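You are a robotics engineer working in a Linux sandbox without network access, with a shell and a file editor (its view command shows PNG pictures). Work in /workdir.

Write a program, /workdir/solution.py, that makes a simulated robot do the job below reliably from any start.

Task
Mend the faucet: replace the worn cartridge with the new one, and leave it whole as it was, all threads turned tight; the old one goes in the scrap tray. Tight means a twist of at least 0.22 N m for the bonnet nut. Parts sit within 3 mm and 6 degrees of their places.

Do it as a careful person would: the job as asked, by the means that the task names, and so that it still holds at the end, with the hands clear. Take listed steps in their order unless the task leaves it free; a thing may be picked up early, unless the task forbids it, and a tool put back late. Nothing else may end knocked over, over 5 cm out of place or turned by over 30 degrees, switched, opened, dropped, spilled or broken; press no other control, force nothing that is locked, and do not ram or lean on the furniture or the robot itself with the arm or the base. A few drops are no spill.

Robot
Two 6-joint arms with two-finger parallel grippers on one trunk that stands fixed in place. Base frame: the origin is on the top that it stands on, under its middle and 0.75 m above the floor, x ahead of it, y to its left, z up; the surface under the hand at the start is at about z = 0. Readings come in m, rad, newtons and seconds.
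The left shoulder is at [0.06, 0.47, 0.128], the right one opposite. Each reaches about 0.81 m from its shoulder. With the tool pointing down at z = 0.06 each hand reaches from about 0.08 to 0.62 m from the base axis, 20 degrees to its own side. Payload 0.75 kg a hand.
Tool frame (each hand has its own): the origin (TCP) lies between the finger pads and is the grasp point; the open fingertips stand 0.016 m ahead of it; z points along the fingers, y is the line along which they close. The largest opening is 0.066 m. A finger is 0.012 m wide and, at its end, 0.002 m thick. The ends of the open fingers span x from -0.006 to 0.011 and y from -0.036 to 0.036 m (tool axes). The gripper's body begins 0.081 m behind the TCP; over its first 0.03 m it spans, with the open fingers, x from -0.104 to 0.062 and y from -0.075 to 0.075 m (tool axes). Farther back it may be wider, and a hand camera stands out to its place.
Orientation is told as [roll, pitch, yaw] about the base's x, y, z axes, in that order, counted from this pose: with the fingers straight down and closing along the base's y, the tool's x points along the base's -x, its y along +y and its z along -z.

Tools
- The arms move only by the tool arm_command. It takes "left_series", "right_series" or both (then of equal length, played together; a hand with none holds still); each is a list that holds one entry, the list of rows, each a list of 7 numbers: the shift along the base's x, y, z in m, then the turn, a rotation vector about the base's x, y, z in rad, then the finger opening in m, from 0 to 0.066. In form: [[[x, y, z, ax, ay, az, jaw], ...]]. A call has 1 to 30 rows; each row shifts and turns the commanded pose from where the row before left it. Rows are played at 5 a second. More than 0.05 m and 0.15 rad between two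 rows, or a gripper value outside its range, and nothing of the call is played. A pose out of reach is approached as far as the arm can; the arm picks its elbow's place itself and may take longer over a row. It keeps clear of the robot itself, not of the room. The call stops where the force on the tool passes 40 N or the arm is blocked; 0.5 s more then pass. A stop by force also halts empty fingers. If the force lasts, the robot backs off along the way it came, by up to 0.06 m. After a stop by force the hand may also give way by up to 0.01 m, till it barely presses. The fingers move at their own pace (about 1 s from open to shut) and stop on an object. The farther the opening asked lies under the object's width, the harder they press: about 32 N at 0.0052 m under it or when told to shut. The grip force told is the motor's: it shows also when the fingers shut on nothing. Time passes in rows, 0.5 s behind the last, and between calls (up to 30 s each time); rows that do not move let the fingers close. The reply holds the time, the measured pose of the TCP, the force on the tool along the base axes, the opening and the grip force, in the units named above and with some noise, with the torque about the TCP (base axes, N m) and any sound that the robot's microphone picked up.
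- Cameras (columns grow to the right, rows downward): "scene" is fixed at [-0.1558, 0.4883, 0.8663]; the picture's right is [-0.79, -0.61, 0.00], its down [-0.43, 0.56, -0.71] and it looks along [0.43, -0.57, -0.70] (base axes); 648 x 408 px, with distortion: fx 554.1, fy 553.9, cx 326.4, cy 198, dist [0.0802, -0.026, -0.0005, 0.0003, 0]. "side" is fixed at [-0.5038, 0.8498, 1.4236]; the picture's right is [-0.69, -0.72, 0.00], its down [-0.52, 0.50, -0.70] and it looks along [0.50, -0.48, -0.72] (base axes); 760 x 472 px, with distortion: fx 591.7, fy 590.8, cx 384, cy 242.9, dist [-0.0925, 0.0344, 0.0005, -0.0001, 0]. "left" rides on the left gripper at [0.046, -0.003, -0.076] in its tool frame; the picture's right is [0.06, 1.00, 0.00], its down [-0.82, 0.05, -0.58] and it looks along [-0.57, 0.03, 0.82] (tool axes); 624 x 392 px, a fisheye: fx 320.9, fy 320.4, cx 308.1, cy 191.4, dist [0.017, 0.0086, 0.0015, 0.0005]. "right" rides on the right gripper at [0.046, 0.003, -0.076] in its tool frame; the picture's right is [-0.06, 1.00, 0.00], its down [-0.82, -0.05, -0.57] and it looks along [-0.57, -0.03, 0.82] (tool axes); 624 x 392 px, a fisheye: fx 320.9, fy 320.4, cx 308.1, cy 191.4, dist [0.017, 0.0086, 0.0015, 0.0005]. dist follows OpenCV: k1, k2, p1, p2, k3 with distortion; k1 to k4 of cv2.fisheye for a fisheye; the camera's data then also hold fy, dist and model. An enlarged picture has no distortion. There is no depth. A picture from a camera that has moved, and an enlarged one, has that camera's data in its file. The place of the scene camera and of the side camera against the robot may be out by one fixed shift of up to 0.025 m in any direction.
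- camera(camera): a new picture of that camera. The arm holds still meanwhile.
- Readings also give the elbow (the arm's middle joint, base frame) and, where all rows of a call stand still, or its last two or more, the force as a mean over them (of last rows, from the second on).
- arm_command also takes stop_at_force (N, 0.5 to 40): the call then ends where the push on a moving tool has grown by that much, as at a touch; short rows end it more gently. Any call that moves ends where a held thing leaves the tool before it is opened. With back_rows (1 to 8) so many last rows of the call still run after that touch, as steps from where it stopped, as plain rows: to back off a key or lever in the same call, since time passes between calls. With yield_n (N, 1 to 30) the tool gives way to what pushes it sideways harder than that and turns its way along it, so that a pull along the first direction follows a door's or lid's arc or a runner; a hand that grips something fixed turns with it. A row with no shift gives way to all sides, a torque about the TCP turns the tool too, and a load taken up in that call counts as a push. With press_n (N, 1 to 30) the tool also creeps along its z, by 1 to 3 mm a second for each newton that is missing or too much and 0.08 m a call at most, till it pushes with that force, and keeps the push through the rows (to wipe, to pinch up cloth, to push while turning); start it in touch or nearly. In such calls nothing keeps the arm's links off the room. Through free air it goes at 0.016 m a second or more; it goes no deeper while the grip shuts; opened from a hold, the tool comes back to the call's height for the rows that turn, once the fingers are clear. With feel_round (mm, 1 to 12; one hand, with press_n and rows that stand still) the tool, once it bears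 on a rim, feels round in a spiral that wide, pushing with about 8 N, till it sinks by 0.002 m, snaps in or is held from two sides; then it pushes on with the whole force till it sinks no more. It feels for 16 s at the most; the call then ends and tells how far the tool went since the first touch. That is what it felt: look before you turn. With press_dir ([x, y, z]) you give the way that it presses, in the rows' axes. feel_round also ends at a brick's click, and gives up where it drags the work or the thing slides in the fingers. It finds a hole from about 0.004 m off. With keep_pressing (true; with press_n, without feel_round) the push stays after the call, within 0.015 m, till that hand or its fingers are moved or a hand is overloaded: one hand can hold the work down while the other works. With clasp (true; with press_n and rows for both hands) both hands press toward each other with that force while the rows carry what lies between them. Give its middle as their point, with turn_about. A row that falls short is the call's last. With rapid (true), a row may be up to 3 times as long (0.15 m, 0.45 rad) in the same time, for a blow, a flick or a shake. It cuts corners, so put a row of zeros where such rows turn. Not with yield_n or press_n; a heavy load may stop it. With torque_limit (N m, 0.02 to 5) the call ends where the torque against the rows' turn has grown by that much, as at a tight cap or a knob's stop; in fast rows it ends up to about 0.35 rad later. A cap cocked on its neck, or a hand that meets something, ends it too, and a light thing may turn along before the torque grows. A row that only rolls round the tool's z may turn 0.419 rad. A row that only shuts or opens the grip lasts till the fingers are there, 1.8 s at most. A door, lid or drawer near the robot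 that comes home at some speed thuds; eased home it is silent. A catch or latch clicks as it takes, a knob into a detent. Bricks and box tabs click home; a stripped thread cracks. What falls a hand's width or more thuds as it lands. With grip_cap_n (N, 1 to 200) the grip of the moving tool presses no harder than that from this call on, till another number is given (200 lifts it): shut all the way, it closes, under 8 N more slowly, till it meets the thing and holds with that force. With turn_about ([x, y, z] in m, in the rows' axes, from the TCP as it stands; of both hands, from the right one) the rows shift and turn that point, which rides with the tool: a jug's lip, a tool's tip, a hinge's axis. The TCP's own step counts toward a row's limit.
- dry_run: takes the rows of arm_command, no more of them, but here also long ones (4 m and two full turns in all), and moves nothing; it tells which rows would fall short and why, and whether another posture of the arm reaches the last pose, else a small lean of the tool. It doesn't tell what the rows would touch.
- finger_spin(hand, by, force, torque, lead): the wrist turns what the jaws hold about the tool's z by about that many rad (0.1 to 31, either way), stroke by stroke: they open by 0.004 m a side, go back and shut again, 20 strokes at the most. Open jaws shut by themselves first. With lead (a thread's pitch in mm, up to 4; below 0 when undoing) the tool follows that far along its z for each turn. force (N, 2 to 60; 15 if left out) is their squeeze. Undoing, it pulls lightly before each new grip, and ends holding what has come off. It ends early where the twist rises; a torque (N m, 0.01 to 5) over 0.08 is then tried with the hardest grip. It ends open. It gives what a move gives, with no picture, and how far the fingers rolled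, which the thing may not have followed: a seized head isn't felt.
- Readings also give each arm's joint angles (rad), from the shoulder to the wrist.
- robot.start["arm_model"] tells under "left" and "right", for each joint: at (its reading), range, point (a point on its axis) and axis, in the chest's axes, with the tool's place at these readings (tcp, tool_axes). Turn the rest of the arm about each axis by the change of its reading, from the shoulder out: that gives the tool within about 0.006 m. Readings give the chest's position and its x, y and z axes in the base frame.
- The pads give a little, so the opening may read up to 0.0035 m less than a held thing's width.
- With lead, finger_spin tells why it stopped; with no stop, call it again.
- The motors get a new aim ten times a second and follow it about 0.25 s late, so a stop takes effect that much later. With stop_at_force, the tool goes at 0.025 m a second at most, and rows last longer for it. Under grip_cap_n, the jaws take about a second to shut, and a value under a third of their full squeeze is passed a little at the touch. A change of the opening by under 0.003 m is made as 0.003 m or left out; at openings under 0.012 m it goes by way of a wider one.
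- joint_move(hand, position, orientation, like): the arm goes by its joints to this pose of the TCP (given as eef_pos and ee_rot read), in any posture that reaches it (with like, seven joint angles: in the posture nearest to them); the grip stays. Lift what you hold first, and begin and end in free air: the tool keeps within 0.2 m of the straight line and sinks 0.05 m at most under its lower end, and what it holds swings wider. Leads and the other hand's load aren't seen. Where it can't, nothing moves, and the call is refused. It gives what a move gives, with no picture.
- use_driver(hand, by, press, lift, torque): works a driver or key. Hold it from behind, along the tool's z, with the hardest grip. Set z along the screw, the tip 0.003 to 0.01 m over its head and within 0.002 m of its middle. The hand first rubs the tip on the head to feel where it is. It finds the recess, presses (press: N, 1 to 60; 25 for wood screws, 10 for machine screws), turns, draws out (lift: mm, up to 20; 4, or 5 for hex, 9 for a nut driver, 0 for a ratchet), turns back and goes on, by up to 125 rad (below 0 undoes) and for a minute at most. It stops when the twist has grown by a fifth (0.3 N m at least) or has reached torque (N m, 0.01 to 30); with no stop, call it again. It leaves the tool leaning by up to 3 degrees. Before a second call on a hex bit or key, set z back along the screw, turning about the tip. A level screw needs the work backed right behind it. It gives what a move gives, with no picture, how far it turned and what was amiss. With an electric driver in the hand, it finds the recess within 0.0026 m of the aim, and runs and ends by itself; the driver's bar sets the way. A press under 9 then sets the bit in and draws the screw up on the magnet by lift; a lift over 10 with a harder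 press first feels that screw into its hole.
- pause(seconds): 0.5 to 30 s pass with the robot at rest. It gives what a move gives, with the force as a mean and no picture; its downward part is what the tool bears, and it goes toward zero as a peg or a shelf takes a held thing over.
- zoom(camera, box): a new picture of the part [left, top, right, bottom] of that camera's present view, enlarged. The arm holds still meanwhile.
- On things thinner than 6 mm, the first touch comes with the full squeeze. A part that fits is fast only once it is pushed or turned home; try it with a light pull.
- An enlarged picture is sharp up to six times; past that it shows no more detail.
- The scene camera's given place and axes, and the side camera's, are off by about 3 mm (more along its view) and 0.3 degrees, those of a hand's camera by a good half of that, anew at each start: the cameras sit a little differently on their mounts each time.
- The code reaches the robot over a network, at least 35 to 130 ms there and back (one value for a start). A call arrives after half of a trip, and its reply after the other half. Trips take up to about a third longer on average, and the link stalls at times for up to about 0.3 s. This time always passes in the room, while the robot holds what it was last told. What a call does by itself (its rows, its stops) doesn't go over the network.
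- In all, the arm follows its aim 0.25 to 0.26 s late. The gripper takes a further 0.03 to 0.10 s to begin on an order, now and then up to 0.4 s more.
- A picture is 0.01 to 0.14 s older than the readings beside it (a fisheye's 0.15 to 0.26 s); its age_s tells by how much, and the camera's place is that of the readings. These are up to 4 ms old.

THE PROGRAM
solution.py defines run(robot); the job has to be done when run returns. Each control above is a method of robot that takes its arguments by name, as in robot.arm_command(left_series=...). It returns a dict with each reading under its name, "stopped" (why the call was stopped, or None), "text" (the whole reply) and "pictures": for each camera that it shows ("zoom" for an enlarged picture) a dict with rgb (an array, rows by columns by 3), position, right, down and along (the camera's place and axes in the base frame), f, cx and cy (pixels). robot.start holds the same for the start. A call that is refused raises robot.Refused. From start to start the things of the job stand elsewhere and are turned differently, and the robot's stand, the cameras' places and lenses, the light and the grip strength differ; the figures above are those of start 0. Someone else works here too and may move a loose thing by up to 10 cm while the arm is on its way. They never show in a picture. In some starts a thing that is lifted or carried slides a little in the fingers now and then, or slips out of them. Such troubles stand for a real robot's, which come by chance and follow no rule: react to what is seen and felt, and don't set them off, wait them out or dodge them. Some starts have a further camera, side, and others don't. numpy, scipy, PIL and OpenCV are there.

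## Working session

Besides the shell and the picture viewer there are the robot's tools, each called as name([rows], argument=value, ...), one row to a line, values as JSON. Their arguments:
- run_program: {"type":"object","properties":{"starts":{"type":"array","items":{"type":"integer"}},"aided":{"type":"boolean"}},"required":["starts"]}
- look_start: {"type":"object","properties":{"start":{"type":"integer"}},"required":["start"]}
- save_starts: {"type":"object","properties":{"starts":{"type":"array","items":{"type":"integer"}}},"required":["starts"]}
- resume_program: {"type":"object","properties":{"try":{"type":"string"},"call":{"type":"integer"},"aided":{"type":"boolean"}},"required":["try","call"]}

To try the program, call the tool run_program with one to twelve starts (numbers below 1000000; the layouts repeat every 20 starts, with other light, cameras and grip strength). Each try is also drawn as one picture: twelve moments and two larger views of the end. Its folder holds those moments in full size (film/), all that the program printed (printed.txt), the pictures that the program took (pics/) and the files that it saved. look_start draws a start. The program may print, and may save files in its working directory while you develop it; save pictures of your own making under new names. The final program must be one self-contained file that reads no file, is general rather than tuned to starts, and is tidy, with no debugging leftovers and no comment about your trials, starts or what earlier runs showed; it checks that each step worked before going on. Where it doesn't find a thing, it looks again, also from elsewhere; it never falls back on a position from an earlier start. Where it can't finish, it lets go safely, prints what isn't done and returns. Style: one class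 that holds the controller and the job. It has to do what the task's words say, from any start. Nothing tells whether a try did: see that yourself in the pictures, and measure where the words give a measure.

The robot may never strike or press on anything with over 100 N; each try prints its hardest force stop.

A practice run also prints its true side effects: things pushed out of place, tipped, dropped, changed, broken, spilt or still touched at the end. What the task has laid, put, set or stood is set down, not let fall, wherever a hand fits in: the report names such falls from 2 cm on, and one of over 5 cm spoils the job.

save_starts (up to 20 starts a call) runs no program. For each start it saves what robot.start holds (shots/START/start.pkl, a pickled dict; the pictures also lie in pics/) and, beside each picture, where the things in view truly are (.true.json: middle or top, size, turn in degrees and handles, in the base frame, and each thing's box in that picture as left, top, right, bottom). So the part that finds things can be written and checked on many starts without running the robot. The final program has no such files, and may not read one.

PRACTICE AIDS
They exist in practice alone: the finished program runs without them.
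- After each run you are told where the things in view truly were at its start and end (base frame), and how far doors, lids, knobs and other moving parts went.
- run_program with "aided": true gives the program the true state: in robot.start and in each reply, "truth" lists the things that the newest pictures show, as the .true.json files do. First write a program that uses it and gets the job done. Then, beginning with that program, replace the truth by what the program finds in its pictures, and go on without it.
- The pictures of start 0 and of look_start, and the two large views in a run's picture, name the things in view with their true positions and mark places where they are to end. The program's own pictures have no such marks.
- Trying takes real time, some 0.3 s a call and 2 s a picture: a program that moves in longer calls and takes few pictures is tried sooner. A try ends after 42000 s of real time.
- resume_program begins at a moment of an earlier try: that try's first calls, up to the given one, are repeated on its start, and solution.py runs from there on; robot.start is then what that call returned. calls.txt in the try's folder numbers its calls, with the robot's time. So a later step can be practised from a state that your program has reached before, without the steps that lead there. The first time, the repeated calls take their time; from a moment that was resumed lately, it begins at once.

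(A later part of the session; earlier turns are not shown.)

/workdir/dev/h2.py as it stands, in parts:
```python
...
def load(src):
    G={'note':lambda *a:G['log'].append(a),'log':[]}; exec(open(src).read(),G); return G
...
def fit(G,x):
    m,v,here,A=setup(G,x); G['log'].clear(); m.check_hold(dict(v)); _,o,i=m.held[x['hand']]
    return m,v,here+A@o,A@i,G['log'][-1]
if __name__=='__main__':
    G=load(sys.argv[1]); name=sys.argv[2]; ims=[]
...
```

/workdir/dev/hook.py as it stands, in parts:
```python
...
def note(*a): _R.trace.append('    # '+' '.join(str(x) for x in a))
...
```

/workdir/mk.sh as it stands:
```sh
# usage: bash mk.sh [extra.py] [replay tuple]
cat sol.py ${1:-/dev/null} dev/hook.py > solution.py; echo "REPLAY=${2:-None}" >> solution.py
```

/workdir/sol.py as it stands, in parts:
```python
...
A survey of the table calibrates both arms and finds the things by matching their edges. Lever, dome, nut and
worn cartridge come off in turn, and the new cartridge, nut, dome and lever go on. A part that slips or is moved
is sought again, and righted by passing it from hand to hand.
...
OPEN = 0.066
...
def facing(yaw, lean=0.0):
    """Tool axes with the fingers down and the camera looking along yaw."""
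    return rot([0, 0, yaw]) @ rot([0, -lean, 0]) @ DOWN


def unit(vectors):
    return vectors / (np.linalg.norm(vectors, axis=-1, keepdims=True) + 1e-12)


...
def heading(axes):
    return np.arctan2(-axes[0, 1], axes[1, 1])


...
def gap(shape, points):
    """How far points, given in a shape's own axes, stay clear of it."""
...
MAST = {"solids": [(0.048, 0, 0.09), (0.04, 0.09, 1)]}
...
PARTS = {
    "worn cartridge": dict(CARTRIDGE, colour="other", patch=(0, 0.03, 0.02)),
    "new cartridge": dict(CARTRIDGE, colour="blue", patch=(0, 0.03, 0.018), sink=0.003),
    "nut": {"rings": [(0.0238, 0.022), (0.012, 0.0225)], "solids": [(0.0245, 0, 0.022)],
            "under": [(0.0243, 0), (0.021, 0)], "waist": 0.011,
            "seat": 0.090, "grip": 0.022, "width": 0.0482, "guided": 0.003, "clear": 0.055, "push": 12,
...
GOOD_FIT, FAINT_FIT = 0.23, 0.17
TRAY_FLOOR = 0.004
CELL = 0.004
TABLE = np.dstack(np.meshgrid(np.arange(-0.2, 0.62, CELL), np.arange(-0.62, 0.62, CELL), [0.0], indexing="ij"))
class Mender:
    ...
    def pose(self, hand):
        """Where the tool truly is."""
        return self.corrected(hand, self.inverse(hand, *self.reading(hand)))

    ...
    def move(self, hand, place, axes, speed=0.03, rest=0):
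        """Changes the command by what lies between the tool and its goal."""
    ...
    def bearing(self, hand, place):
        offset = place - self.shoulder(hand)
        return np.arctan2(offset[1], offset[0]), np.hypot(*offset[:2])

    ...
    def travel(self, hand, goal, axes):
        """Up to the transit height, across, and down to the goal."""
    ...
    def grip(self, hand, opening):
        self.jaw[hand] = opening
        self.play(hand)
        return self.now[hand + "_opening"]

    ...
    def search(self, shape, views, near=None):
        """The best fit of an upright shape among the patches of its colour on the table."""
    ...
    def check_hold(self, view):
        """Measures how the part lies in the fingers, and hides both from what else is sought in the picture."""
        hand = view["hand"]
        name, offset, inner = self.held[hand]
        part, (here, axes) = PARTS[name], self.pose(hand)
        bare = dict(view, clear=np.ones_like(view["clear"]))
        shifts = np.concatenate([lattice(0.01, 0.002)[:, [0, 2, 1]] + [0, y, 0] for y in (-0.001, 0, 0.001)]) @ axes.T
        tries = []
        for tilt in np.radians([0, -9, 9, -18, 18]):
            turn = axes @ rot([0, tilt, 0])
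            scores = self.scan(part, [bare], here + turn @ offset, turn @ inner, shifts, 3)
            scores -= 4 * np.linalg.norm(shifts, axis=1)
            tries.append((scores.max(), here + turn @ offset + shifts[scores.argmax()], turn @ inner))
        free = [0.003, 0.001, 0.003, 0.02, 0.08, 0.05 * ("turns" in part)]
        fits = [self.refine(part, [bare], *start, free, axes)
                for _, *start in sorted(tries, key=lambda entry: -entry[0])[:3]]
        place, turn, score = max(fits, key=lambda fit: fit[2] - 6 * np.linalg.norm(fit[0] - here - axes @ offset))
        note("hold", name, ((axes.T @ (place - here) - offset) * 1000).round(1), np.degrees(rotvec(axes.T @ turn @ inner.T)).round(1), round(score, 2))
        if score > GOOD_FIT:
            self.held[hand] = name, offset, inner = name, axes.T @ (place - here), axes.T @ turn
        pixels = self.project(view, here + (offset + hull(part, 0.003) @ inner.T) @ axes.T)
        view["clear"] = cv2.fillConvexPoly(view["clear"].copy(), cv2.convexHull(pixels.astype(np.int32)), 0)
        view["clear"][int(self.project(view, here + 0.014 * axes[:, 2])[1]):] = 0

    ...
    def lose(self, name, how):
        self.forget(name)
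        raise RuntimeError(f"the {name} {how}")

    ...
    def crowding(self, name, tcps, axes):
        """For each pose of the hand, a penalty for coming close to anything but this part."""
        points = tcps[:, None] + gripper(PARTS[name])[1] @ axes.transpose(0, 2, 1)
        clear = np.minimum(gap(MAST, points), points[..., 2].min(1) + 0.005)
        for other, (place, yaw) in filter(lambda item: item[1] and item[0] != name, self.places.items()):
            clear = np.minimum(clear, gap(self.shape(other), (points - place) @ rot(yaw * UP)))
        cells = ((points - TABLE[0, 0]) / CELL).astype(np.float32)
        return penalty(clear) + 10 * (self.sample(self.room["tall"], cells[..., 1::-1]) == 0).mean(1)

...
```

View /workdir/m1.png

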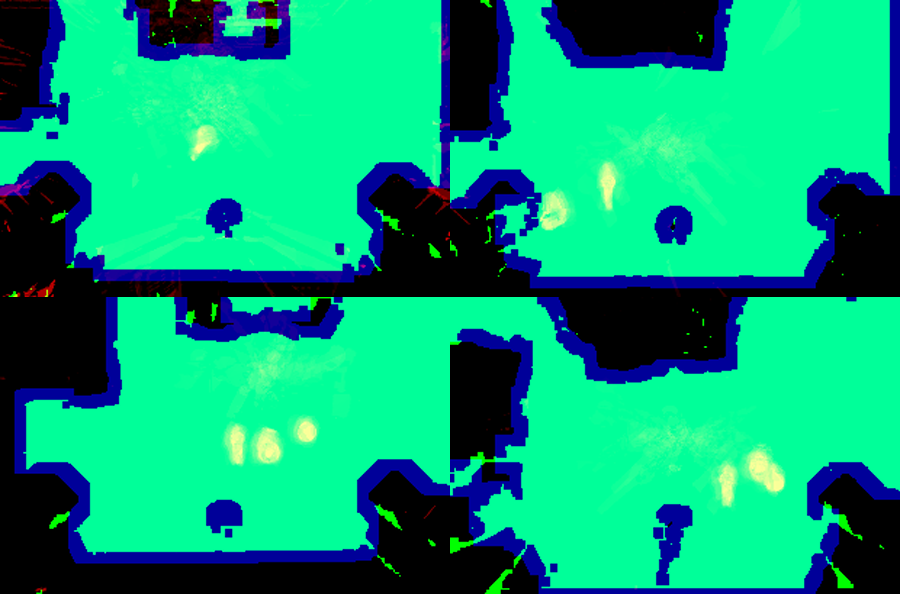

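```bash
cd /workdir/dev; cat > h3.py <<'EOF'
from h2 import *
from multiprocessing import Pool
src=open('../sol.py').read()
def variant(k):
    s=src
    if k>=1: s=s.replace('''part, (here, axes) = PARTS[name], self.pose(hand)
        bare''','''part, (here, axes) = dict(PARTS[name], rings=PARTS[name]["rings"] + PARTS[name]["under"]), self.pose(hand)
        bare''')
    G={'note':lambda *a:G['log'].append(a),'log':[]}; exec(s,G); return G
def one(a):
    k,name=a; cv2.setNumThreads(1); G=variant(k); o=[]
    for x in D:
        if x['name']==name and not (x['old'][2]>.23 and x['run'] in('027_start42','041_start5') and 'new' in name):
            l=fit(G,x)[-1]; o.append((x['run'][:3]+'_'+x['run'][9:],*l[2],*l[3],l[4]))
    A=np.array([r[1:] for r in o])
    return f"{name} v{k} n={len(o)} med {np.median(A,0).round(2).tolist()} sd {A.std(0).round(2).tolist()}\n    "+' '.join(f'{r[0]}({r[1]:.0f},{r[3]:.0f},{r[5]:.0f}d,{r[7]})' for r in o if abs(r[5])>3 or r[7]<.23)
if __name__=='__main__':
    with Pool(2) as p:
        for r in p.imap(one,[(k,n) for n in('new cartridge','worn cartridge','nut','dome','lever') for k in (0,1)]): print(r,flush=True)
EOF
python3 h3.py
```

```text
new cartridge v0 n=31 med [-0.1, -1.1, 1.1, 0.0, 0.4, 0.0, 0.3] sd [2.36, 1.14, 2.16, 0.73, 3.04, 0.03, 0.02]
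    018_16(1,7,8d,0.28) 027_50(3,6,10d,0.27) 028_55(7,-3,8d,0.23) 031_100(1,1,4d,0.27) 043_115(-5,-0,-7d,0.33)
new cartridge v1 n=31 med [-1.1, -1.2, 1.2, 0.1, 0.2, 0.0, 0.37] sd [1.59, 1.28, 1.53, 0.86, 0.57, 0.03, 0.03]
    
worn cartridge v0 n=25 med [-1.6, -0.1, 3.0, 0.0, -0.8, 0.0, 0.3] sd [2.27, 1.22, 3.35, 0.26, 1.72, 0.0, 0.03]
    018_9(-6,2,-5d,0.35) 019_28(-5,3,-4d,0.27) 019_31(2,-3,-3d,0.34) 025_41(-4,2,-5d,0.3) 028_46(-4,-2,-5d,0.34)
worn cartridge v1 n=25 med [-1.6, 0.0, 2.0, 0.0, -1.3, 0.0, 0.36] sd [2.42, 1.21, 2.86, 0.34, 2.26, 0.02, 0.03]
    019_28(-5,1,-5d,0.35) 019_31(2,-3,-4d,0.4) 025_41(-3,1,-5d,0.4) 028_44(-8,2,-6d,0.31) 028_46(-4,-3,-6d,0.4) 028_57(0,-0,3d,0.35)
nut v0 n=54 med [-0.3, -0.2, 0.4, 0.1, -1.1, 0.0, 0.41] sd [1.85, 1.35, 2.42, 0.37, 1.8, 0.0, 0.03]
    018_16(-3,-6,-12d,0.41) 028_58(-3,-6,-8d,0.32)
nut v1 n=54 med [-0.15, -0.2, 0.1, 0.1, -0.8, 0.0, 0.41] sd [1.81, 1.39, 2.43, 0.43, 1.8, 0.0, 0.03]
    018_16(-3,-7,-11d,0.42) 028_58(-3,-6,-8d,0.34)
dome v0 n=54 med [-0.2, -0.1, 0.7, 0.0, -1.35, 0.0, 0.39] sd [1.97, 1.25, 2.66, 0.52, 1.13, 0.02, 0.05]
    025_42(0,-3,1d,0.2) 027_42(-10,6,-8d,0.22) 028_55(-2,-1,-3d,0.29) 028_55(-1,1,-3d,0.28)
dome v1 n=54 med [0.05, -0.15, 0.6, 0.0, -0.85, 0.0, 0.38] sd [1.7, 1.23, 2.57, 0.51, 1.07, 0.0, 0.05]
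    018_0(-4,2,-5d,0.31) 019_3(-3,2,-5d,0.37) 025_42(0,-3,0d,0.19) 027_42(-3,0,-3d,0.17)
lever v0 n=60 med [0.0, -0.1, 1.05, 0.0, 0.55, -0.25, 0.45] sd [1.78, 1.26, 2.11, 0.34, 1.68, 0.87, 0.05]
    018_0(0,2,-3d,0.42) 019_32(-4,5,-4d,0.47) 025_42(-2,3,-6d,0.15) 027_42(-3,1,-4d,0.28) 041_11(4,-2,4d,0.37)
lever v1 n=60 med [0.05, -0.15, 1.0, 0.0, 0.65, -0.25, 0.4] sd [2.24, 1.21, 2.15, 0.41, 3.16, 0.99, 0.05]
    018_0(0,1,-3d,0.39) 019_32(-4,5,-4d,0.44) 025_42(5,-2,2d,0.19) 027_42(-4,2,-5d,0.23) 028_55(-9,4,-8d,0.25) 041_11(-5,0,-20d,0.21)
```

```bash
cd /workdir; python3 - <<'EOF'
s=open('sol.py').read()
old='''        part, (here, axes) = PARTS[name], self.pose(hand)
        bare'''
new='''        part, (here, axes) = PARTS[name], self.pose(hand)
        if "cartridge" in name:
            part = dict(part, rings=part["rings"] + part["under"], under=[])
        bare'''
assert old in s
open('sol.py','w').write(s.replace(old,new))
EOF
cd dev; python3 - <<'EOF'
from h2 import *
import re
G=load('../sol.py')
for n,k in(('worn cartridge','worn'),('nut','nut')):
  for x in D:
    if x['name']==n:
        l=fit(G,x)[-1]
        t=re.search(r'\|%s \[[^]]*\] [-\d]+ (\d+)'%k,x['line'])
        if abs(l[3][1])>2.5 or (t and int(t.group(1))>3): print(n,x['run'],round(np.degrees(x['lean'])),l[2],l[3],l[4],'true tilt',t and t.group(1))
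EOF
python3 h2.py ../sol.py nut 018_16 028_58 >/dev/null
```

```text
worn cartridge 018_start16 0 [-3.4  1.5  5. ] [ 0.5 -1.5 -0. ] 0.33 true tilt 4
worn cartridge 018_start9 0 [-4.8 -0.2  4.4] [-0.1 -3.  -0. ] 0.4 true tilt 4
worn cartridge 019_start28 0 [-4.8 -1.2  0.6] [ 0.2 -4.7 -0. ] 0.35 true tilt 6
worn cartridge 019_start31 0 [ 1.8 -0.8 -2.8] [ 0.  -3.5 -0. ] 0.4 true tilt 4
worn cartridge 025_start40 0 [-1.4 -1.1 -4.2] [ 0.3 -2.7  0. ] 0.41 true tilt 2
worn cartridge 025_start41 0 [-2.8 -0.7  0.7] [-0.2 -4.9  0. ] 0.4 true tilt 4
worn cartridge 025_start48 0 [-5.7 -0.5  5.8] [ 0.2 -1.5  0. ] 0.34 true tilt 6
worn cartridge 028_start44 0 [-7.5  0.1  1.7] [ 0.6 -5.9 -0. ] 0.31 true tilt 4
worn cartridge 028_start46 0 [-4.1 -0.3 -3.1] [ 0.5 -5.7 -0. ] 0.4 true tilt 5
worn cartridge 028_start57 5 [ 0.4  0.5 -0.2] [-0.1  3.4 -0. ] 0.35 true tilt 2
nut 018_start16 0 [-3.4  2.2 -6.5] [ -0.1 -11.8   0. ] 0.41 true tilt 11
nut 027_start42 0 [-3.  -2.5  0.8] [-0.7 -2.8  0. ] 0.33 true tilt 1
nut 028_start58 0 [-3.  -0.8 -5.9] [-1.9 -8.2  0. ] 0.32 true tilt 11
```

View /workdir/m1.png

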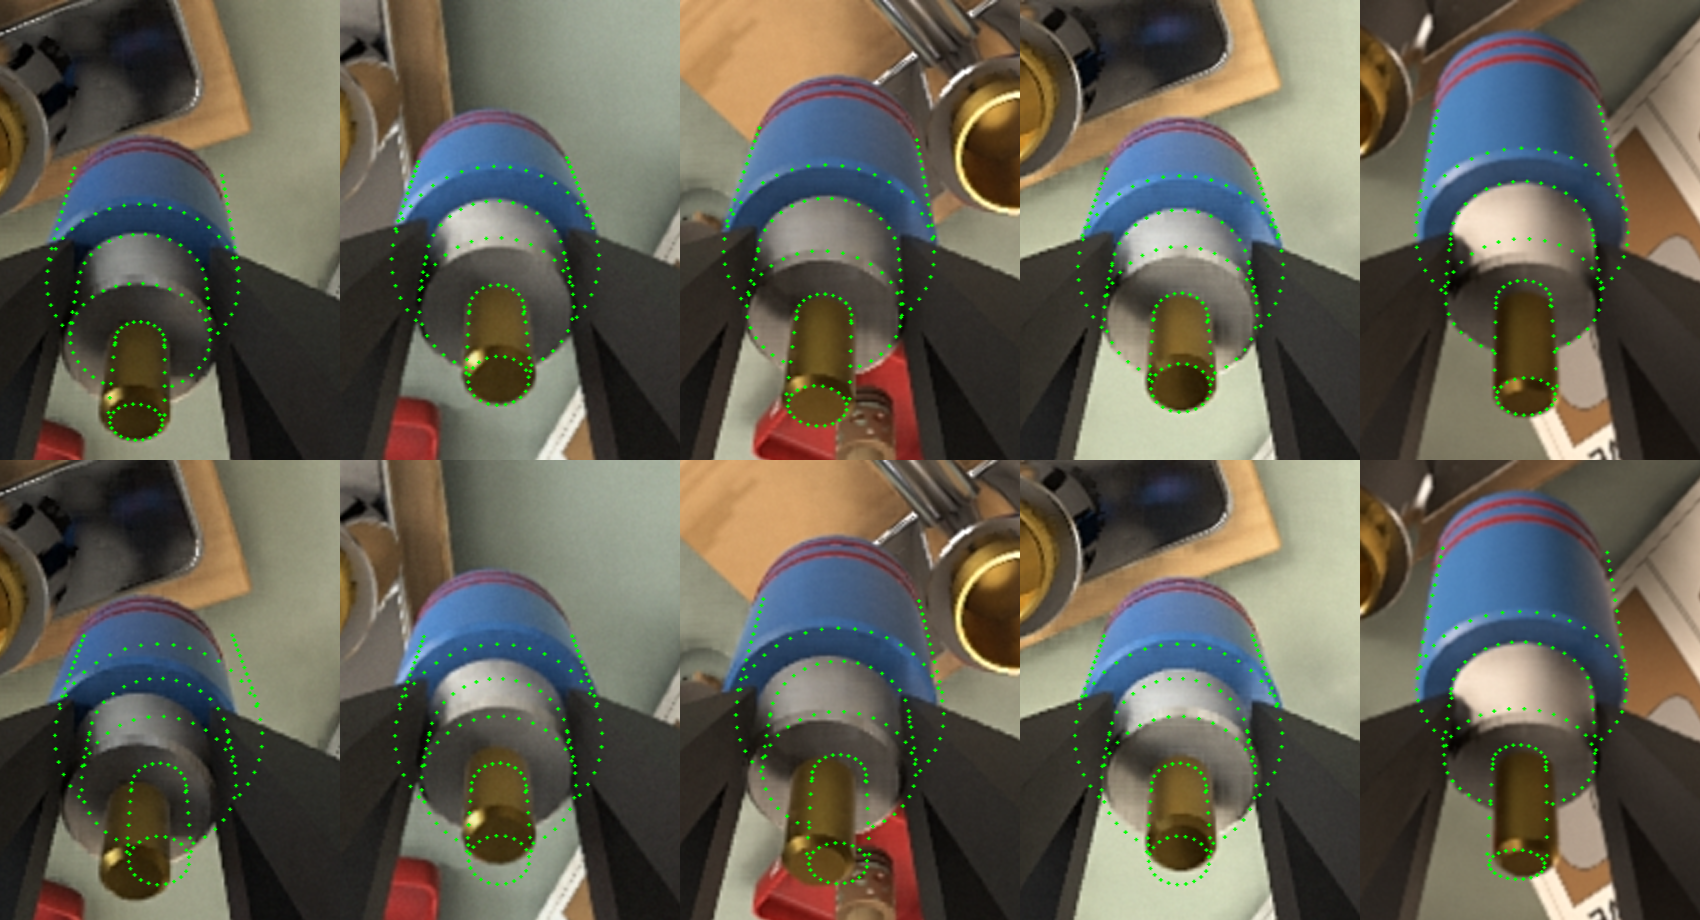

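```bash
cd /workdir; cp sol.py dev/sol_v11.py; for s in 2 11; do echo == $s; sed -n '/DROP new/,$p' runs/041_start$s/out.txt | grep -E '# (grip|seize|TROUBLE|along|miss)|grip<seize' | cut -c1-170 | head -24; sed -n '/DROP new/,$p' runs/041_start$s/out.txt | grep -B1 '# along' | grep cam | cut -c1-200 | head -3; done; grep -A16 -m1 '# along' <(sed -n '/DROP new/,$p' runs/041_start11/out.txt) | cut -c1-170
```

```text
== 2
    # TROUBLE the new cartridge dropped 
    # grip left (3, 20) 9.7 2.7 16
    # along [-0.4  1.1  0.3] [-0.   1.3 -0.2] 0.42 0.23 [0.2257 0.1452 0.0153]
    # miss [ 0.1 -0.6 -2.4]
772 l grip<seize<pick_up p=[202.3 154.9  27.3] z=[ -2.3 -15.7] yaw=170.2 F=[-2.2, 4.3, 5.5] Tz=0.26 o=0.0386 
    # seize 0.0386
773 l grip<seize<pick_up p=[199.1 148.2  30.5] z=[ -2.1 -16.5] yaw=167.8 F=[-2.0, -1.7, 6.8] Tz=0.05 o=0.0644 
    # grip left (10, 8) 10.1 4.1 35
    # along [ -9.2 -12.6  -6.9] [-0.1  0.  -0.1] 0.11 0.16 [0.2284 0.1356 0.0298]
    # grip left (10, 8) 16.4 4.4 35
    # along [ -9.5 -12.8  -6.9] [0.1 0.1 0.2] 0.1 0.17 [0.2285 0.1353 0.0297]
    # TROUBLE the new cartridge could not be gripped 
    # grip left (3, 19) 31.5 18.5 15
    # along [-1.3  0.3  0.2] [-0.   0.3 -1.1] 0.43 0.24 [0.2236 0.1288 0.0152]
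    # miss [-0.   0.5 -9. ]
    # miss [-0.1 -0.  -7.7]
    # miss [  1.9   1.3 -11.4]
    # seize 0.0
869 l grip<seize<pick_up p=[199.5 136.2  39.7] z=[ -0.  -15.6] yaw=172.9 F=[-1.5, 5.2, 12.5] Tz=-0.05 o=0.065 
    # grip left (9, 8) 31.5 12.5 30
    # along [ 1.2  0.5 -1.4] [ 0.   1.2 -0.3] 0.3 0.14 [0.2232 0.1304 0.0176]
    # miss [ -1.2  -2.4 -16.8]
    # miss [ -2.6  -2.  -16.6]
    # miss [  0.4   0.1 -17.2]
758 cam left |faucet [191, 19, 50] -88 0 |new [189, 154, 17] -102 90 |dome [-1, 266, 17] -28 0 |nut [-82, 129, 12] 101 0 |lever [32, 151, 18] -91 0 |worn [276, -211, 42] -20 0
781 cam left |faucet [191, 19, 50] -88 0 |new [186, 135, 17] 83 90 |dome [-1, 266, 17] -28 0 |nut [-82, 129, 12] 101 0 |lever [32, 151, 18] -91 0 |worn [276, -211, 42] -20 0
787 cam left |faucet [191, 19, 50] -88 0 |new [186, 135, 17] 83 90 |dome [-1, 266, 17] -28 0 |nut [-82, 129, 12] 101 0 |lever [32, 151, 18] -91 0 |worn [276, -211, 42] -20 0
== 11
    # TROUBLE the new cartridge dropped 
    # grip left (3, 18) 7.3 0.3 14
    # along [-0.2  0.5 -0.7] [0.  2.2 0. ] 0.41 0.24 [0.2703 0.0748 0.0164]
    # miss [-0.7 -1.2 -0.4]
755 l grip<seize<pick_up p=[243.7  82.8  27.8] z=[ -1.5 -13.5] yaw=171.6 F=[-2.8, 4.3, 0.9] Tz=0.08 o=0.0374 
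    # seize 0.0374
756 l grip<seize<pick_up p=[243.3  82.   28.4] z=[ -1.5 -13.5] yaw=171.4 F=[-1.0, -0.5, 1.1] Tz=0.01 o=0.0653 
    # grip left (9, 5) 7.2 0.2 13
    # along [ 1.7 -0.4  1.5] [-0.   0.  -0.7] 0.27 0.12 [0.2689 0.0746 0.016 ]
    # miss [ 1.2 -0.1 -0.5]
778 l grip<seize<pick_up p=[243.   81.1  26.8] z=[ -1.4 -12.9] yaw=-8.2 F=[0.7, -0.2, 6.0] Tz=-0.05 o=0.0377 
    # seize 0.0377
779 l grip<seize<pick_up p=[242.1  79.   28.3] z=[ -1.5 -13.4] yaw=-8.3 F=[0.6, -1.5, 1.4] Tz=0.05 o=0.0656 
    # grip left (3, 19) 13.5 0.5 15
    # along [0.2 2.5 0.4] [-0.   0.4 -0.6] 0.39 0.28 [0.2701 0.0721 0.0164]
    # miss [-1.  -1.4 -0.6]
800 l grip<seize<pick_up p=[244.7  79.4  27. ] z=[ -1.3 -14.6] yaw=172.2 F=[-0.3, 2.8, 4.7] Tz=-0.07 o=0.0377 
    # seize 0.0377
801 l grip<seize<pick_up p=[243.3  76.1  29.2] z=[ -1.3 -15.1] yaw=171.9 F=[1.1, -3.5, 1.5] Tz=0.02 o=0.0656 
    # TROUBLE the new cartridge could not be gripped 
    # grip left (9, 7) 15.3 2.3 15
    # along [1.2 0.5 0. ] [-0.  -1.   0.1] 0.3 0.13 [0.2689 0.0715 0.0156]
    # miss [ 0.7  0.3 -0.7]
872 l grip<seize<pick_up p=[245.   76.1  29.4] z=[ -2.3 -14.8] yaw=-7.7 F=[-2.7, 4.6, 6.6] Tz=-0.01 o=0.0371 
742 cam left |faucet [259, -64, 50] -100 0 |new [233, 81, 17] 81 90 |dome [108, -126, 17] -55 0 |nut [22, -168, 12] 151 0 |lever [166, -214, 18] -90 0 |worn [298, -290, 42] 130 0
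764 cam left |faucet [259, -64, 50] -100 0 |new [232, 79, 17] 82 90 |dome [108, -126, 17] -55 0 |nut [22, -168, 12] 151 0 |lever [166, -214, 18] -90 0 |worn [298, -290, 42] 130 0
787 cam left |faucet [259, -64, 50] -100 0 |new [232, 78, 17] 82 90 |dome [108, -126, 17] -55 0 |nut [22, -168, 12] 151 0 |lever [166, -214, 18] -90 0 |worn [298, -290, 42] 130 0
    # along [-0.2  0.5 -0.7] [0.  2.2 0. ] 0.41 0.24 [0.2703 0.0748 0.0164]
743 l move<steer<descend p=[247.6  94.4  80.4] z=[ -2.5 -14.2] yaw=171.0 F=[1.0, -1.8, 2.7] Tz=-0.01 o=0.0656 
744 l move<steer<descend p=[246.6  92.5  76.5] z=[ -1.6 -13.9] yaw=171.0 F=[1.4, 0.5, 2.5] Tz=-0.03 o=0.0656 
745 l move<steer<descend p=[247.6  91.2  71.6] z=[ -1.1 -14.2] yaw=171.2 F=[-0.1, 0.4, 3.4] Tz=-0.02 o=0.0656 
746 l move<steer<descend p=[246.2  89.   64.7] z=[ -1.  -14.2] yaw=171.0 F=[0.8, 0.6, 3.8] Tz=-0.09 o=0.0656 
747 l move<steer<descend p=[244.6  89.   59.5] z=[ -1.3 -13.8] yaw=171.1 F=[0.8, 0.1, 2.5] Tz=-0.02 o=0.0656 
748 l move<steer<descend p=[245.   88.   52.7] z=[ -1.3 -13.8] yaw=171.2 F=[1.3, -2.1, 3.8] Tz=-0.05 o=0.0656 
749 l move<steer<descend p=[245.1  87.1  46.2] z=[ -1.3 -13.7] yaw=171.4 F=[-1.1, 1.5, 3.0] Tz=-0.09 o=0.0656 
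750 l move<steer<descend p=[245.4  85.3  41.6] z=[ -1.3 -13.7] yaw=171.4 F=[-1.0, 0.7, 2.8] Tz=-0.1 o=0.0656 
751 l move<steer<descend p=[245.8  84.   38.8] z=[ -1.2 -14.3] yaw=170.9 F=[-0.4, -0.2, 3.5] Tz=-0.06 o=0.0656 
752 l move<steer<descend p=[245.5  83.3  35.2] z=[ -1.2 -14.1] yaw=171.0 F=[-2.0, 1.3, 2.1] Tz=0.01 o=0.0656 
753 l move<steer<descend p=[244.8  82.1  32.7] z=[ -1.1 -14.2] yaw=171.2 F=[0.6, -0.7, 3.5] Tz=-0.14 o=0.0656 
754 l move<steer<descend p=[244.4  82.7  28.5] z=[ -1.4 -13.7] yaw=171.2 F=[-2.3, 4.9, 0.9] Tz=0.08 o=0.0656 
    # miss [-0.7 -1.2 -0.4]
755 l grip<seize<pick_up p=[243.7  82.8  27.8] z=[ -1.5 -13.5] yaw=171.6 F=[-2.8, 4.3, 0.9] Tz=0.08 o=0.0374 
    # seize 0.0374
756 l grip<seize<pick_up p=[243.3  82.   28.4] z=[ -1.5 -13.5] yaw=171.4 F=[-1.0, -0.5, 1.1] Tz=0.01 o=0.0653 
```

```bash
cd /workdir; python3 - <<'EOF'
s=open('sol.py').read()
old='''        clear = np.minimum(gap(MAST, points), points[..., 2].min(1) + 0.005)
'''
new='''        floor = TRAY_RIM if "cartridge" in name else 0.0
        clear = np.minimum(gap(MAST, points), points[..., 2].min(1) - floor + 0.005)
'''
assert old in s
s=s.replace(old,new).replace("TRAY_FLOOR = 0.004\n","TRAY_FLOOR, TRAY_RIM = 0.004, 0.01\n")
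open('sol.py','w').write(s)
EOF
cat > dev/d12.py <<'EOF'
class End(BaseException): pass

class Dev(Mender):
    """the new cartridge falls on its way from the tray to the faucet"""
    def remove(s,name): pass
    def put_on(s,h):
        if s.done: raise End()
        s.done=True; name=s.held[h][0]; a=s.places[name][0]; f=s.places['faucet'][0]
        q=f+unit(a-f)*s.rng.uniform(.13,.17); b=s.bearing(h,q)[0]
        s.travel(h,np.r_[q[:2],.2],facing(b)); s.move(h,np.r_[q[:2],.12],facing(b,s.rng.uniform(.4,.8)))
        del s.held[h]; s.grip(h,PARTS[name]['width']+.004); s.grip(h,OPEN); note('DROP',name)
        s.move(h,np.r_[s.pose(h)[0][:2],.21],facing(heading(s.pose(h)[1]))); s.lose(name,'dropped')
    def work(s):
        s.done=False; s.rng=np.random.default_rng(int(abs(s.now['right_eef_pos'][0]*1e4+s.now['left_joint angles'][3]*1e6)))
        super().work()
EOF
bash mk.sh dev/d12.py
```

```text
(no output)
```

run_program(starts=[2,11,7,13,4,16], aided=true)

```text
start 2: the program ran to its end; ended at 286 s after 181 calls; force stops 0; side effects: new cartridge is still touched; picture: runs/044_start2/film.png
truly, at the start (base frame, m): spare faucet middle [0.191, 0.019, 0.05], turned -88.0 degrees; new cartridge middle [0.202, 0.295, 0.042], turned -137.0 degrees; trim dome middle [0.221, 0.02, 0.105], turned -88.0 degrees; mixer lever middle [0.194, 0.019, 0.144], turned -88.0 degrees; scrap tray top [0.272, -0.211, 0.004], turned -75.0 degrees; faucet leaflet middle [0.47, 0.121, 0.133], turned -87.0 degrees; scrap tray middle [0.272, -0.211, 0.013], turned -75.0 degrees; parts tray middle [0.203, 0.28, 0.005], turned -95.0 degrees
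truly, at the end (base frame, m): spare faucet middle [0.191, 0.019, 0.05], turned -88.0 degrees; new cartridge middle [0.059, 0.155, 0.06], turned 11.0 degrees; trim dome middle [0.221, 0.02, 0.105], turned -88.0 degrees; mixer lever middle [0.194, 0.019, 0.144], turned -88.0 degrees; scrap tray top [0.272, -0.211, 0.004], turned -75.0 degrees; parts tray middle [0.203, 0.28, 0.005], turned -95.0 degrees; scrap tray middle [0.272, -0.211, 0.013], turned -75.0 degrees; faucet leaflet middle [0.47, 0.121, 0.133], turned -87.0 degrees
Trouble: the new cartridge dropped.
181 <run_path>.End

start 11: the program ran to its end; ended at 286 s after 182 calls; force stops 0; side effects: new cartridge is still touched; picture: runs/044_start11/film.png
truly, at the start (base frame, m): spare faucet middle [0.258, -0.059, 0.05], turned -98.0 degrees; new cartridge middle [0.27, 0.187, 0.042], turned 10.0 degrees; trim dome middle [0.287, -0.063, 0.105], turned -98.0 degrees; mixer lever middle [0.261, -0.06, 0.144], turned -98.0 degrees; scrap tray top [0.3, -0.291, 0.004], turned -95.0 degrees; scrap tray middle [0.3, -0.291, 0.013], turned -95.0 degrees; parts tray middle [0.284, 0.195, 0.005], turned -98.0 degrees; faucet leaflet middle [0.532, -0.063, 0.133], turned -96.0 degrees
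truly, at the end (base frame, m): spare faucet middle [0.258, -0.059, 0.05], turned -98.0 degrees; new cartridge middle [0.295, 0.155, 0.06], turned -131.0 degrees; trim dome middle [0.287, -0.063, 0.105], turned -98.0 degrees; mixer lever middle [0.261, -0.06, 0.144], turned -98.0 degrees; scrap tray top [0.3, -0.291, 0.004], turned -95.0 degrees; parts tray middle [0.284, 0.195, 0.005], turned -98.0 degrees; faucet leaflet middle [0.532, -0.063, 0.133], turned -96.0 degrees; orange t-shirt middle [0.386, 0.453, 0.036], its own corners (two of the hem, then the upper outer ends) [[0.39, 0.374, 0.005], [0.382, 0.446, 0.005], [0.484, 0.502, 0.005], [0.309, 0.398, 0.005]], the middle of its top edge [0.409, 0.537, 0.009], 21% lying open; washing tub middle [0.395, 0.45, 0.035], turned -90.0 degrees; scrap tray middle [0.3, -0.291, 0.013], turned -95.0 degrees
Trouble: the new cartridge dropped.
182 <run_path>.End

start 7: the program ran to its end; ended at 332 s after 211 calls; force stops 0; side effects: new cartridge is still touched; picture: runs/044_start7/film.png
truly, at the start (base frame, m): spare faucet middle [0.179, -0.044, 0.05], turned -91.0 degrees; new cartridge middle [0.236, 0.129, 0.042], turned 146.0 degrees; trim dome middle [0.208, -0.045, 0.105], turned -91.0 degrees; mixer lever middle [0.182, -0.044, 0.144], turned -91.0 degrees; scrap tray top [0.238, -0.299, 0.004], turned -101.0 degrees; faucet leaflet middle [0.464, -0.013, 0.133], turned -92.0 degrees; parts tray middle [0.26, 0.195, 0.005], turned -90.0 degrees; scrap tray middle [0.238, -0.299, 0.013], turned -101.0 degrees
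truly, at the end (base frame, m): spare faucet middle [0.179, -0.044, 0.05], turned -91.0 degrees; new cartridge middle [0.318, -0.003, 0.05], turned -95.0 degrees; trim dome middle [0.208, -0.045, 0.105], turned -91.0 degrees; mixer lever middle [0.182, -0.044, 0.144], turned -91.0 degrees; scrap tray top [0.238, -0.299, 0.004], turned -101.0 degrees; faucet leaflet middle [0.464, -0.013, 0.133], turned -92.0 degrees; parts tray middle [0.26, 0.195, 0.005], turned -90.0 degrees; scrap tray middle [0.238, -0.299, 0.013], turned -101.0 degrees
Trouble: the new cartridge dropped.
211 <run_path>.End

start 13: the program ran to its end; ended at 361 s after 238 calls; force stops 0; side effects: new cartridge is still touched; picture: runs/044_start13/film.png
truly, at the start (base frame, m): spare faucet middle [0.258, 0.019, 0.05], turned -76.0 degrees; new cartridge middle [0.249, 0.211, 0.042], turned 27.0 degrees; trim dome middle [0.287, 0.027, 0.105], turned -76.0 degrees; mixer lever middle [0.261, 0.02, 0.144], turned -76.0 degrees; scrap tray top [0.25, -0.245, 0.004], turned -55.0 degrees; faucet leaflet middle [0.481, 0.028, 0.133], turned -93.0 degrees; scrap tray middle [0.25, -0.245, 0.013], turned -55.0 degrees; parts tray middle [0.264, 0.251, 0.005], turned -92.0 degrees
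truly, at the end (base frame, m): spare faucet middle [0.258, 0.019, 0.05], turned -76.0 degrees; new cartridge middle [0.118, 0.138, 0.054], turned 44.0 degrees; trim dome middle [0.287, 0.027, 0.105], turned -76.0 degrees; mixer lever middle [0.261, 0.02, 0.144], turned -76.0 degrees; worn cartridge middle [0.287, 0.027, 0.104], turned -76.0 degrees; scrap tray top [0.25, -0.245, 0.004], turned -55.0 degrees; parts tray middle [0.264, 0.251, 0.005], turned -92.0 degrees; scrap tray middle [0.25, -0.245, 0.013], turned -55.0 degrees; faucet leaflet middle [0.481, 0.028, 0.133], turned -93.0 degrees; orange t-shirt middle [0.336, 0.503, 0.036], its own corners (two of the hem, then the upper outer ends) [[0.34, 0.424, 0.005], [0.332, 0.496, 0.005], [0.434, 0.552, 0.005], [0.259, 0.448, 0.005]], the middle of its top edge [0.359, 0.587, 0.009], 21% lying open; washing tub middle [0.345, 0.5, 0.035], turned -90.0 degrees
Trouble: the new cartridge dropped.
238 <run_path>.End

start 4: the program ran to its end; ended at 395 s after 270 calls; force stops 0; side effects: new cartridge is still touched; picture: runs/044_start4/film.png
truly, at the start (base frame, m): spare faucet middle [0.283, -0.082, 0.05], turned -78.0 degrees; new cartridge middle [0.379, 0.125, 0.042], turned 130.0 degrees; trim dome middle [0.312, -0.076, 0.105], turned -78.0 degrees; mixer lever middle [0.286, -0.082, 0.144], turned -78.0 degrees; scrap tray top [0.308, -0.305, 0.004], turned -84.0 degrees; scrap tray middle [0.308, -0.305, 0.013], turned -84.0 degrees; parts tray middle [0.358, 0.204, 0.005], turned -92.0 degrees; faucet leaflet middle [0.577, -0.095, 0.133], turned -89.0 degrees
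truly, at the end (base frame, m): spare faucet middle [0.283, -0.082, 0.05], turned -78.0 degrees; new cartridge middle [0.215, 0.074, 0.054], turned 29.0 degrees; trim dome middle [0.312, -0.076, 0.105], turned -78.0 degrees; mixer lever middle [0.286, -0.082, 0.144], turned -78.0 degrees; worn cartridge middle [0.312, -0.076, 0.104], turned -78.0 degrees; scrap tray top [0.308, -0.305, 0.004], turned -84.0 degrees; parts tray middle [0.358, 0.204, 0.005], turned -92.0 degrees; scrap tray middle [0.308, -0.305, 0.013], turned -84.0 degrees; faucet leaflet middle [0.577, -0.095, 0.133], turned -89.0 degrees; orange t-shirt middle [0.436, 0.453, 0.036], its own corners (two of the hem, then the upper outer ends) [[0.44, 0.374, 0.005], [0.432, 0.446, 0.005], [0.534, 0.502, 0.005], [0.359, 0.398, 0.005]], the middle of its top edge [0.459, 0.537, 0.009], 21% lying open; washing tub middle [0.445, 0.45, 0.035], turned -90.0 degrees
Trouble: the new cartridge dropped.
270 <run_path>.End

start 16: the program ran to its end; ended at 730 s after 384 calls; force stops 0; side effects: none; picture: runs/044_start16/film.png
truly, at the start (base frame, m): spare faucet middle [0.206, -0.004, 0.05], turned -137.0 degrees; new cartridge middle [0.284, 0.21, 0.042], turned 99.0 degrees; trim dome middle [0.226, -0.025, 0.105], turned -137.0 degrees; mixer lever middle [0.208, -0.006, 0.144], turned -137.0 degrees; scrap tray top [0.266, -0.256, 0.004], turned -93.0 degrees; faucet leaflet middle [0.483, 0.04, 0.133], turned -85.0 degrees; scrap tray middle [0.266, -0.256, 0.013], turned -93.0 degrees; parts tray middle [0.244, 0.25, 0.005], turned -96.0 degrees
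truly, at the end (base frame, m): spare faucet middle [0.206, -0.004, 0.05], turned -137.0 degrees; new cartridge middle [0.24, 0.117, 0.017], turned 43.0 degrees; trim dome middle [0.226, -0.025, 0.105], turned -137.0 degrees; mixer lever middle [0.208, -0.006, 0.144], turned -137.0 degrees; scrap tray top [0.266, -0.256, 0.004], turned -93.0 degrees; orange t-shirt middle [0.336, 0.503, 0.036], its own corners (two of the hem, then the upper outer ends) [[0.34, 0.424, 0.005], [0.332, 0.496, 0.005], [0.434, 0.552, 0.005], [0.259, 0.448, 0.005]], the middle of its top edge [0.359, 0.587, 0.009], 21% lying open; washing tub middle [0.345, 0.5, 0.035], turned -90.0 degrees; scrap tray middle [0.266, -0.256, 0.013], turned -93.0 degrees; parts tray middle [0.244, 0.25, 0.005], turned -96.0 degrees
Trouble: the new cartridge dropped.
Trouble: the new cartridge lies out of reach.
Trouble: the new cartridge lies out of reach.
Trouble: the new cartridge lies out of reach.
Trouble: the new cartridge lies out of reach.
Trouble: the new cartridge lies out of reach.
Trouble: the new cartridge lies out of reach.
Not done: fit the new cartridge, fit the nut, fit the dome, fit the lever
```

```bash
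cd /workdir; for s in 2 11 7 13 4 16; do echo == $s; sed -n '/DROP new/,$p' runs/044_start$s/out.txt | grep -E '# (grip|seize|TROUBLE|miss|spot)' | grep -v "spot.*0.0[6-9]\]" | cut -c1-150 | head -7; sed -n '/DROP new/,$p' runs/044_start$s/out.txt | grep -o '|new [^|]*' | sed -n 20p; done; python3 -c "
import cv2,numpy as np,glob
f=sorted(glob.glob('runs/044_start16/pics/*_left.png')); print(len(f))
im=[cv2.imread(x) for x in f[-9:-3]]
cv2.imwrite('m1.png',np.vstack([np.hstack(im[:3]),np.hstack(im[3:])]))"
```

```text
== 2
    # TROUBLE the new cartridge dropped 
    # spot [0.204 0.136 0.   ] [(0, 0.46), (0, 0.46), (47, 0.11), (0, 0.46), (86, 0.14), (84, 0.15), (132, 0.15), (129, 0.15), (175, 0.18), (166, 0.2)
    # spot [-0.2    0.124  0.   ] [(2, 0.04), (29, 0.1), (46, 0.07), (42, 0.08), (95, 0.1), (108, 0.08), (143, 0.09), (140, 0.11), (169, 0.08), (153, 
    # spot [0.2224 0.0192 0.068 ] [(3, 0.0), (39, 0.0), (48, 0.0), (41, 0.0), (85, 0.0), (80, 0.0), (138, 0.12), (141, 0.13), (177, 0.0), (140, 0.0)] 
    # spot [0.2224 0.0192 0.078 ] [(4, 0.0), (38, 0.0), (48, 0.0), (35, 0.0), (88, 0.0), (71, 0.0), (137, 0.06), (137, 0.11), (177, 0.0), (139, 0.06)]
    # spot [0.2224 0.0192 0.092 ] [(3, 0.0), (24, 0.0), (46, 0.0), (31, 0.0), (89, 0.0), (88, 0.12), (133, 0.0), (118, 0.08), (177, 0.0), (141, 0.06)]
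    # grip left (0, 12) 0.0 0.0 0
|new [204, 136, 38] -180 0 
== 11
    # TROUBLE the new cartridge dropped 
    # spot [-0.2    0.468  0.   ] [(12, 0.01), (13, 0.02), (49, 0.08), (57, 0.09), (102, 0.08), (94, 0.16), (131, 0.1), (129, 0.13), (179, 0.08), (165
    # spot [0.3   0.052 0.   ] [(0, 0.5), (0, 0.5), (41, 0.14), (0, 0.5), (88, 0.1), (85, 0.1), (136, 0.21), (137, 0.21), (177, 0.23), (152, 0.21)] 0.
    # spot [ 0.2882 -0.0626  0.068 ] [(0, 0.0), (35, 0.0), (44, 0.0), (35, 0.0), (89, 0.0), (68, 0.0), (135, 0.09), (141, 0.13), (179, 0.0), (147, 0.0
    # spot [ 0.2882 -0.0626  0.078 ] [(3, 0.0), (40, 0.0), (43, 0.0), (41, 0.0), (83, 0.0), (68, 0.0), (139, 0.12), (145, 0.13), (178, 0.0), (147, 0.0
    # spot [ 0.2882 -0.0626  0.092 ] [(3, 0.0), (2, 0.14), (46, 0.0), (44, 0.0), (91, 0.0), (92, 0.08), (134, 0.0), (128, 0.07), (177, 0.0), (149, 0.0
    # grip left (0, 9) 0.0 0.0 0
|new [301, 50, 38] -2 0 
== 7
    # TROUBLE the new cartridge dropped 
    # spot [0.252 0.112 0.   ] [(3, 0.11), (11, 0.12), (43, 0.09), (70, 0.16), (102, 0.34), (102, 0.35), (130, 0.13), (102, 0.35), (175, 0.09), (147, 
    # spot [ 0.2174 -0.0399  0.068 ] [(3, 0.0), (35, 0.0), (41, 0.0), (37, 0.0), (92, 0.0), (83, 0.0), (134, 0.09), (105, 0.0), (178, 0.0), (145, 0.0)
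    # spot [ 0.2174 -0.0399  0.078 ] [(3, 0.0), (8, 0.09), (47, 0.0), (44, 0.0), (86, 0.0), (73, 0.0), (142, 0.12), (151, 0.15), (177, 0.0), (145, 0.0
    # spot [ 0.2174 -0.0399  0.092 ] [(5, 0.0), (46, 0.0), (44, 0.0), (31, 0.0), (87, 0.06), (90, 0.08), (138, 0.0), (110, 0.06), (177, 0.0), (135, 0.
    # grip right (4, 18) 3.7 0.7 18
    # miss [ 0.3 -0.6  1.4]
|new [246, 120, 22] 178 102 
== 13
    # TROUBLE the new cartridge dropped 
    # spot [0.272 0.156 0.   ] [(4, 0.19), (5, 0.2), (44, 0.09), (23, 0.12), (100, 0.29), (106, 0.32), (130, 0.13), (106, 0.32), (176, 0.09), (157, 0.
    # spot [-0.2    0.184  0.   ] [(2, 0.04), (9, 0.05), (42, 0.08), (35, 0.09), (88, 0.11), (76, 0.11), (140, 0.1), (138, 0.1), (176, 0.04), (155, 0.
    # spot [0.2877 0.024  0.068 ] [(1, 0.0), (42, 0.0), (47, 0.0), (41, 0.0), (88, 0.0), (73, 0.0), (138, 0.07), (156, 0.0), (177, 0.0), (147, 0.0)] 1
    # spot [0.2877 0.024  0.078 ] [(5, 0.0), (38, 0.0), (43, 0.0), (35, 0.0), (82, 0.0), (59, 0.0), (142, 0.12), (146, 0.14), (177, 0.0), (147, 0.0)] 
    # spot [0.2877 0.024  0.092 ] [(4, 0.0), (47, 0.0), (45, 0.0), (37, 0.0), (89, 0.05), (86, 0.06), (135, 0.0), (123, 0.11), (176, 0.0), (148, 0.0)]
    # grip left (3, 17) 7.3 0.3 16
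|new [273, 168, 22] -21 107 
== 4
    # TROUBLE the new cartridge dropped 
    # spot [-0.096  0.356  0.   ] [(8, 0.04), (17, 0.06), (27, 0.16), (26, 0.18), (93, 0.21), (100, 0.17), (150, 0.11), (152, 0.18), (176, 0.06), (143
    # spot [0.388 0.028 0.   ] [(2, 0.08), (13, 0.0), (53, 0.15), (56, 0.16), (90, 0.35), (90, 0.35), (142, 0.12), (141, 0.11), (177, 0.14), (173, 0.1
    # spot [ 0.3121 -0.0751  0.068 ] [(3, 0.0), (35, 0.0), (46, 0.0), (42, 0.0), (82, 0.0), (69, 0.0), (138, 0.14), (156, 0.0), (178, 0.0), (148, 0.0)
    # spot [ 0.3121 -0.0751  0.078 ] [(3, 0.0), (9, 0.09), (51, 0.0), (25, 0.0), (82, 0.0), (67, 0.0), (141, 0.15), (130, 0.16), (178, 0.0), (152, 0.0
    # spot [ 0.3121 -0.0751  0.092 ] [(2, 0.0), (3, 0.13), (42, 0.0), (35, 0.0), (96, 0.0), (83, 0.0), (134, 0.0), (126, 0.12), (177, 0.0), (144, 0.0)
    # grip right (10, 7) 14.9 3.9 30
|new [393, 23, 17] -151 90 
== 16
    # TROUBLE the new cartridge dropped 
    # spot [0.248 0.112 0.   ] [(5, 0.11), (29, 0.1), (43, 0.1), (43, 0.0), (90, 0.29), (90, 0.29), (142, 0.13), (127, 0.0), (177, 0.16), (150, 0.0)] 
    # spot [-0.2    0.184  0.   ] [(7, 0.03), (23, 0.06), (38, 0.08), (30, 0.08), (86, 0.1), (77, 0.1), (142, 0.09), (128, 0.09), (172, 0.04), (157, 0
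    # spot [0.248  0.112  0.0235] [(2, 0.09), (18, 0.11), (45, 0.08), (29, 0.12), (91, 0.19), (89, 0.29), (137, 0.08), (156, 0.15), (178, 0.09), (163,
    # spot [ 0.2257 -0.0236  0.068 ] [(2, 0.0), (4, 0.0), (44, 0.0), (40, 0.0), (95, 0.0), (71, 0.0), (138, 0.1), (145, 0.1), (178, 0.0), (149, 0.0)] 
    # spot [ 0.2257 -0.0236  0.078 ] [(1, 0.0), (35, 0.0), (44, 0.0), (43, 0.0), (92, 0.0), (91, 0.0), (136, 0.08), (141, 0.1), (178, 0.0), (144, 0.0)
    # spot [ 0.2257 -0.0236  0.092 ] [(4, 0.0), (38, 0.0), (47, 0.0), (36, 0.0), (90, 0.0), (89, 0.05), (136, 0.0), (131, 0.09), (178, 0.0), (146, 0.0
|new [240, 117, 17] 43 90 
79
```

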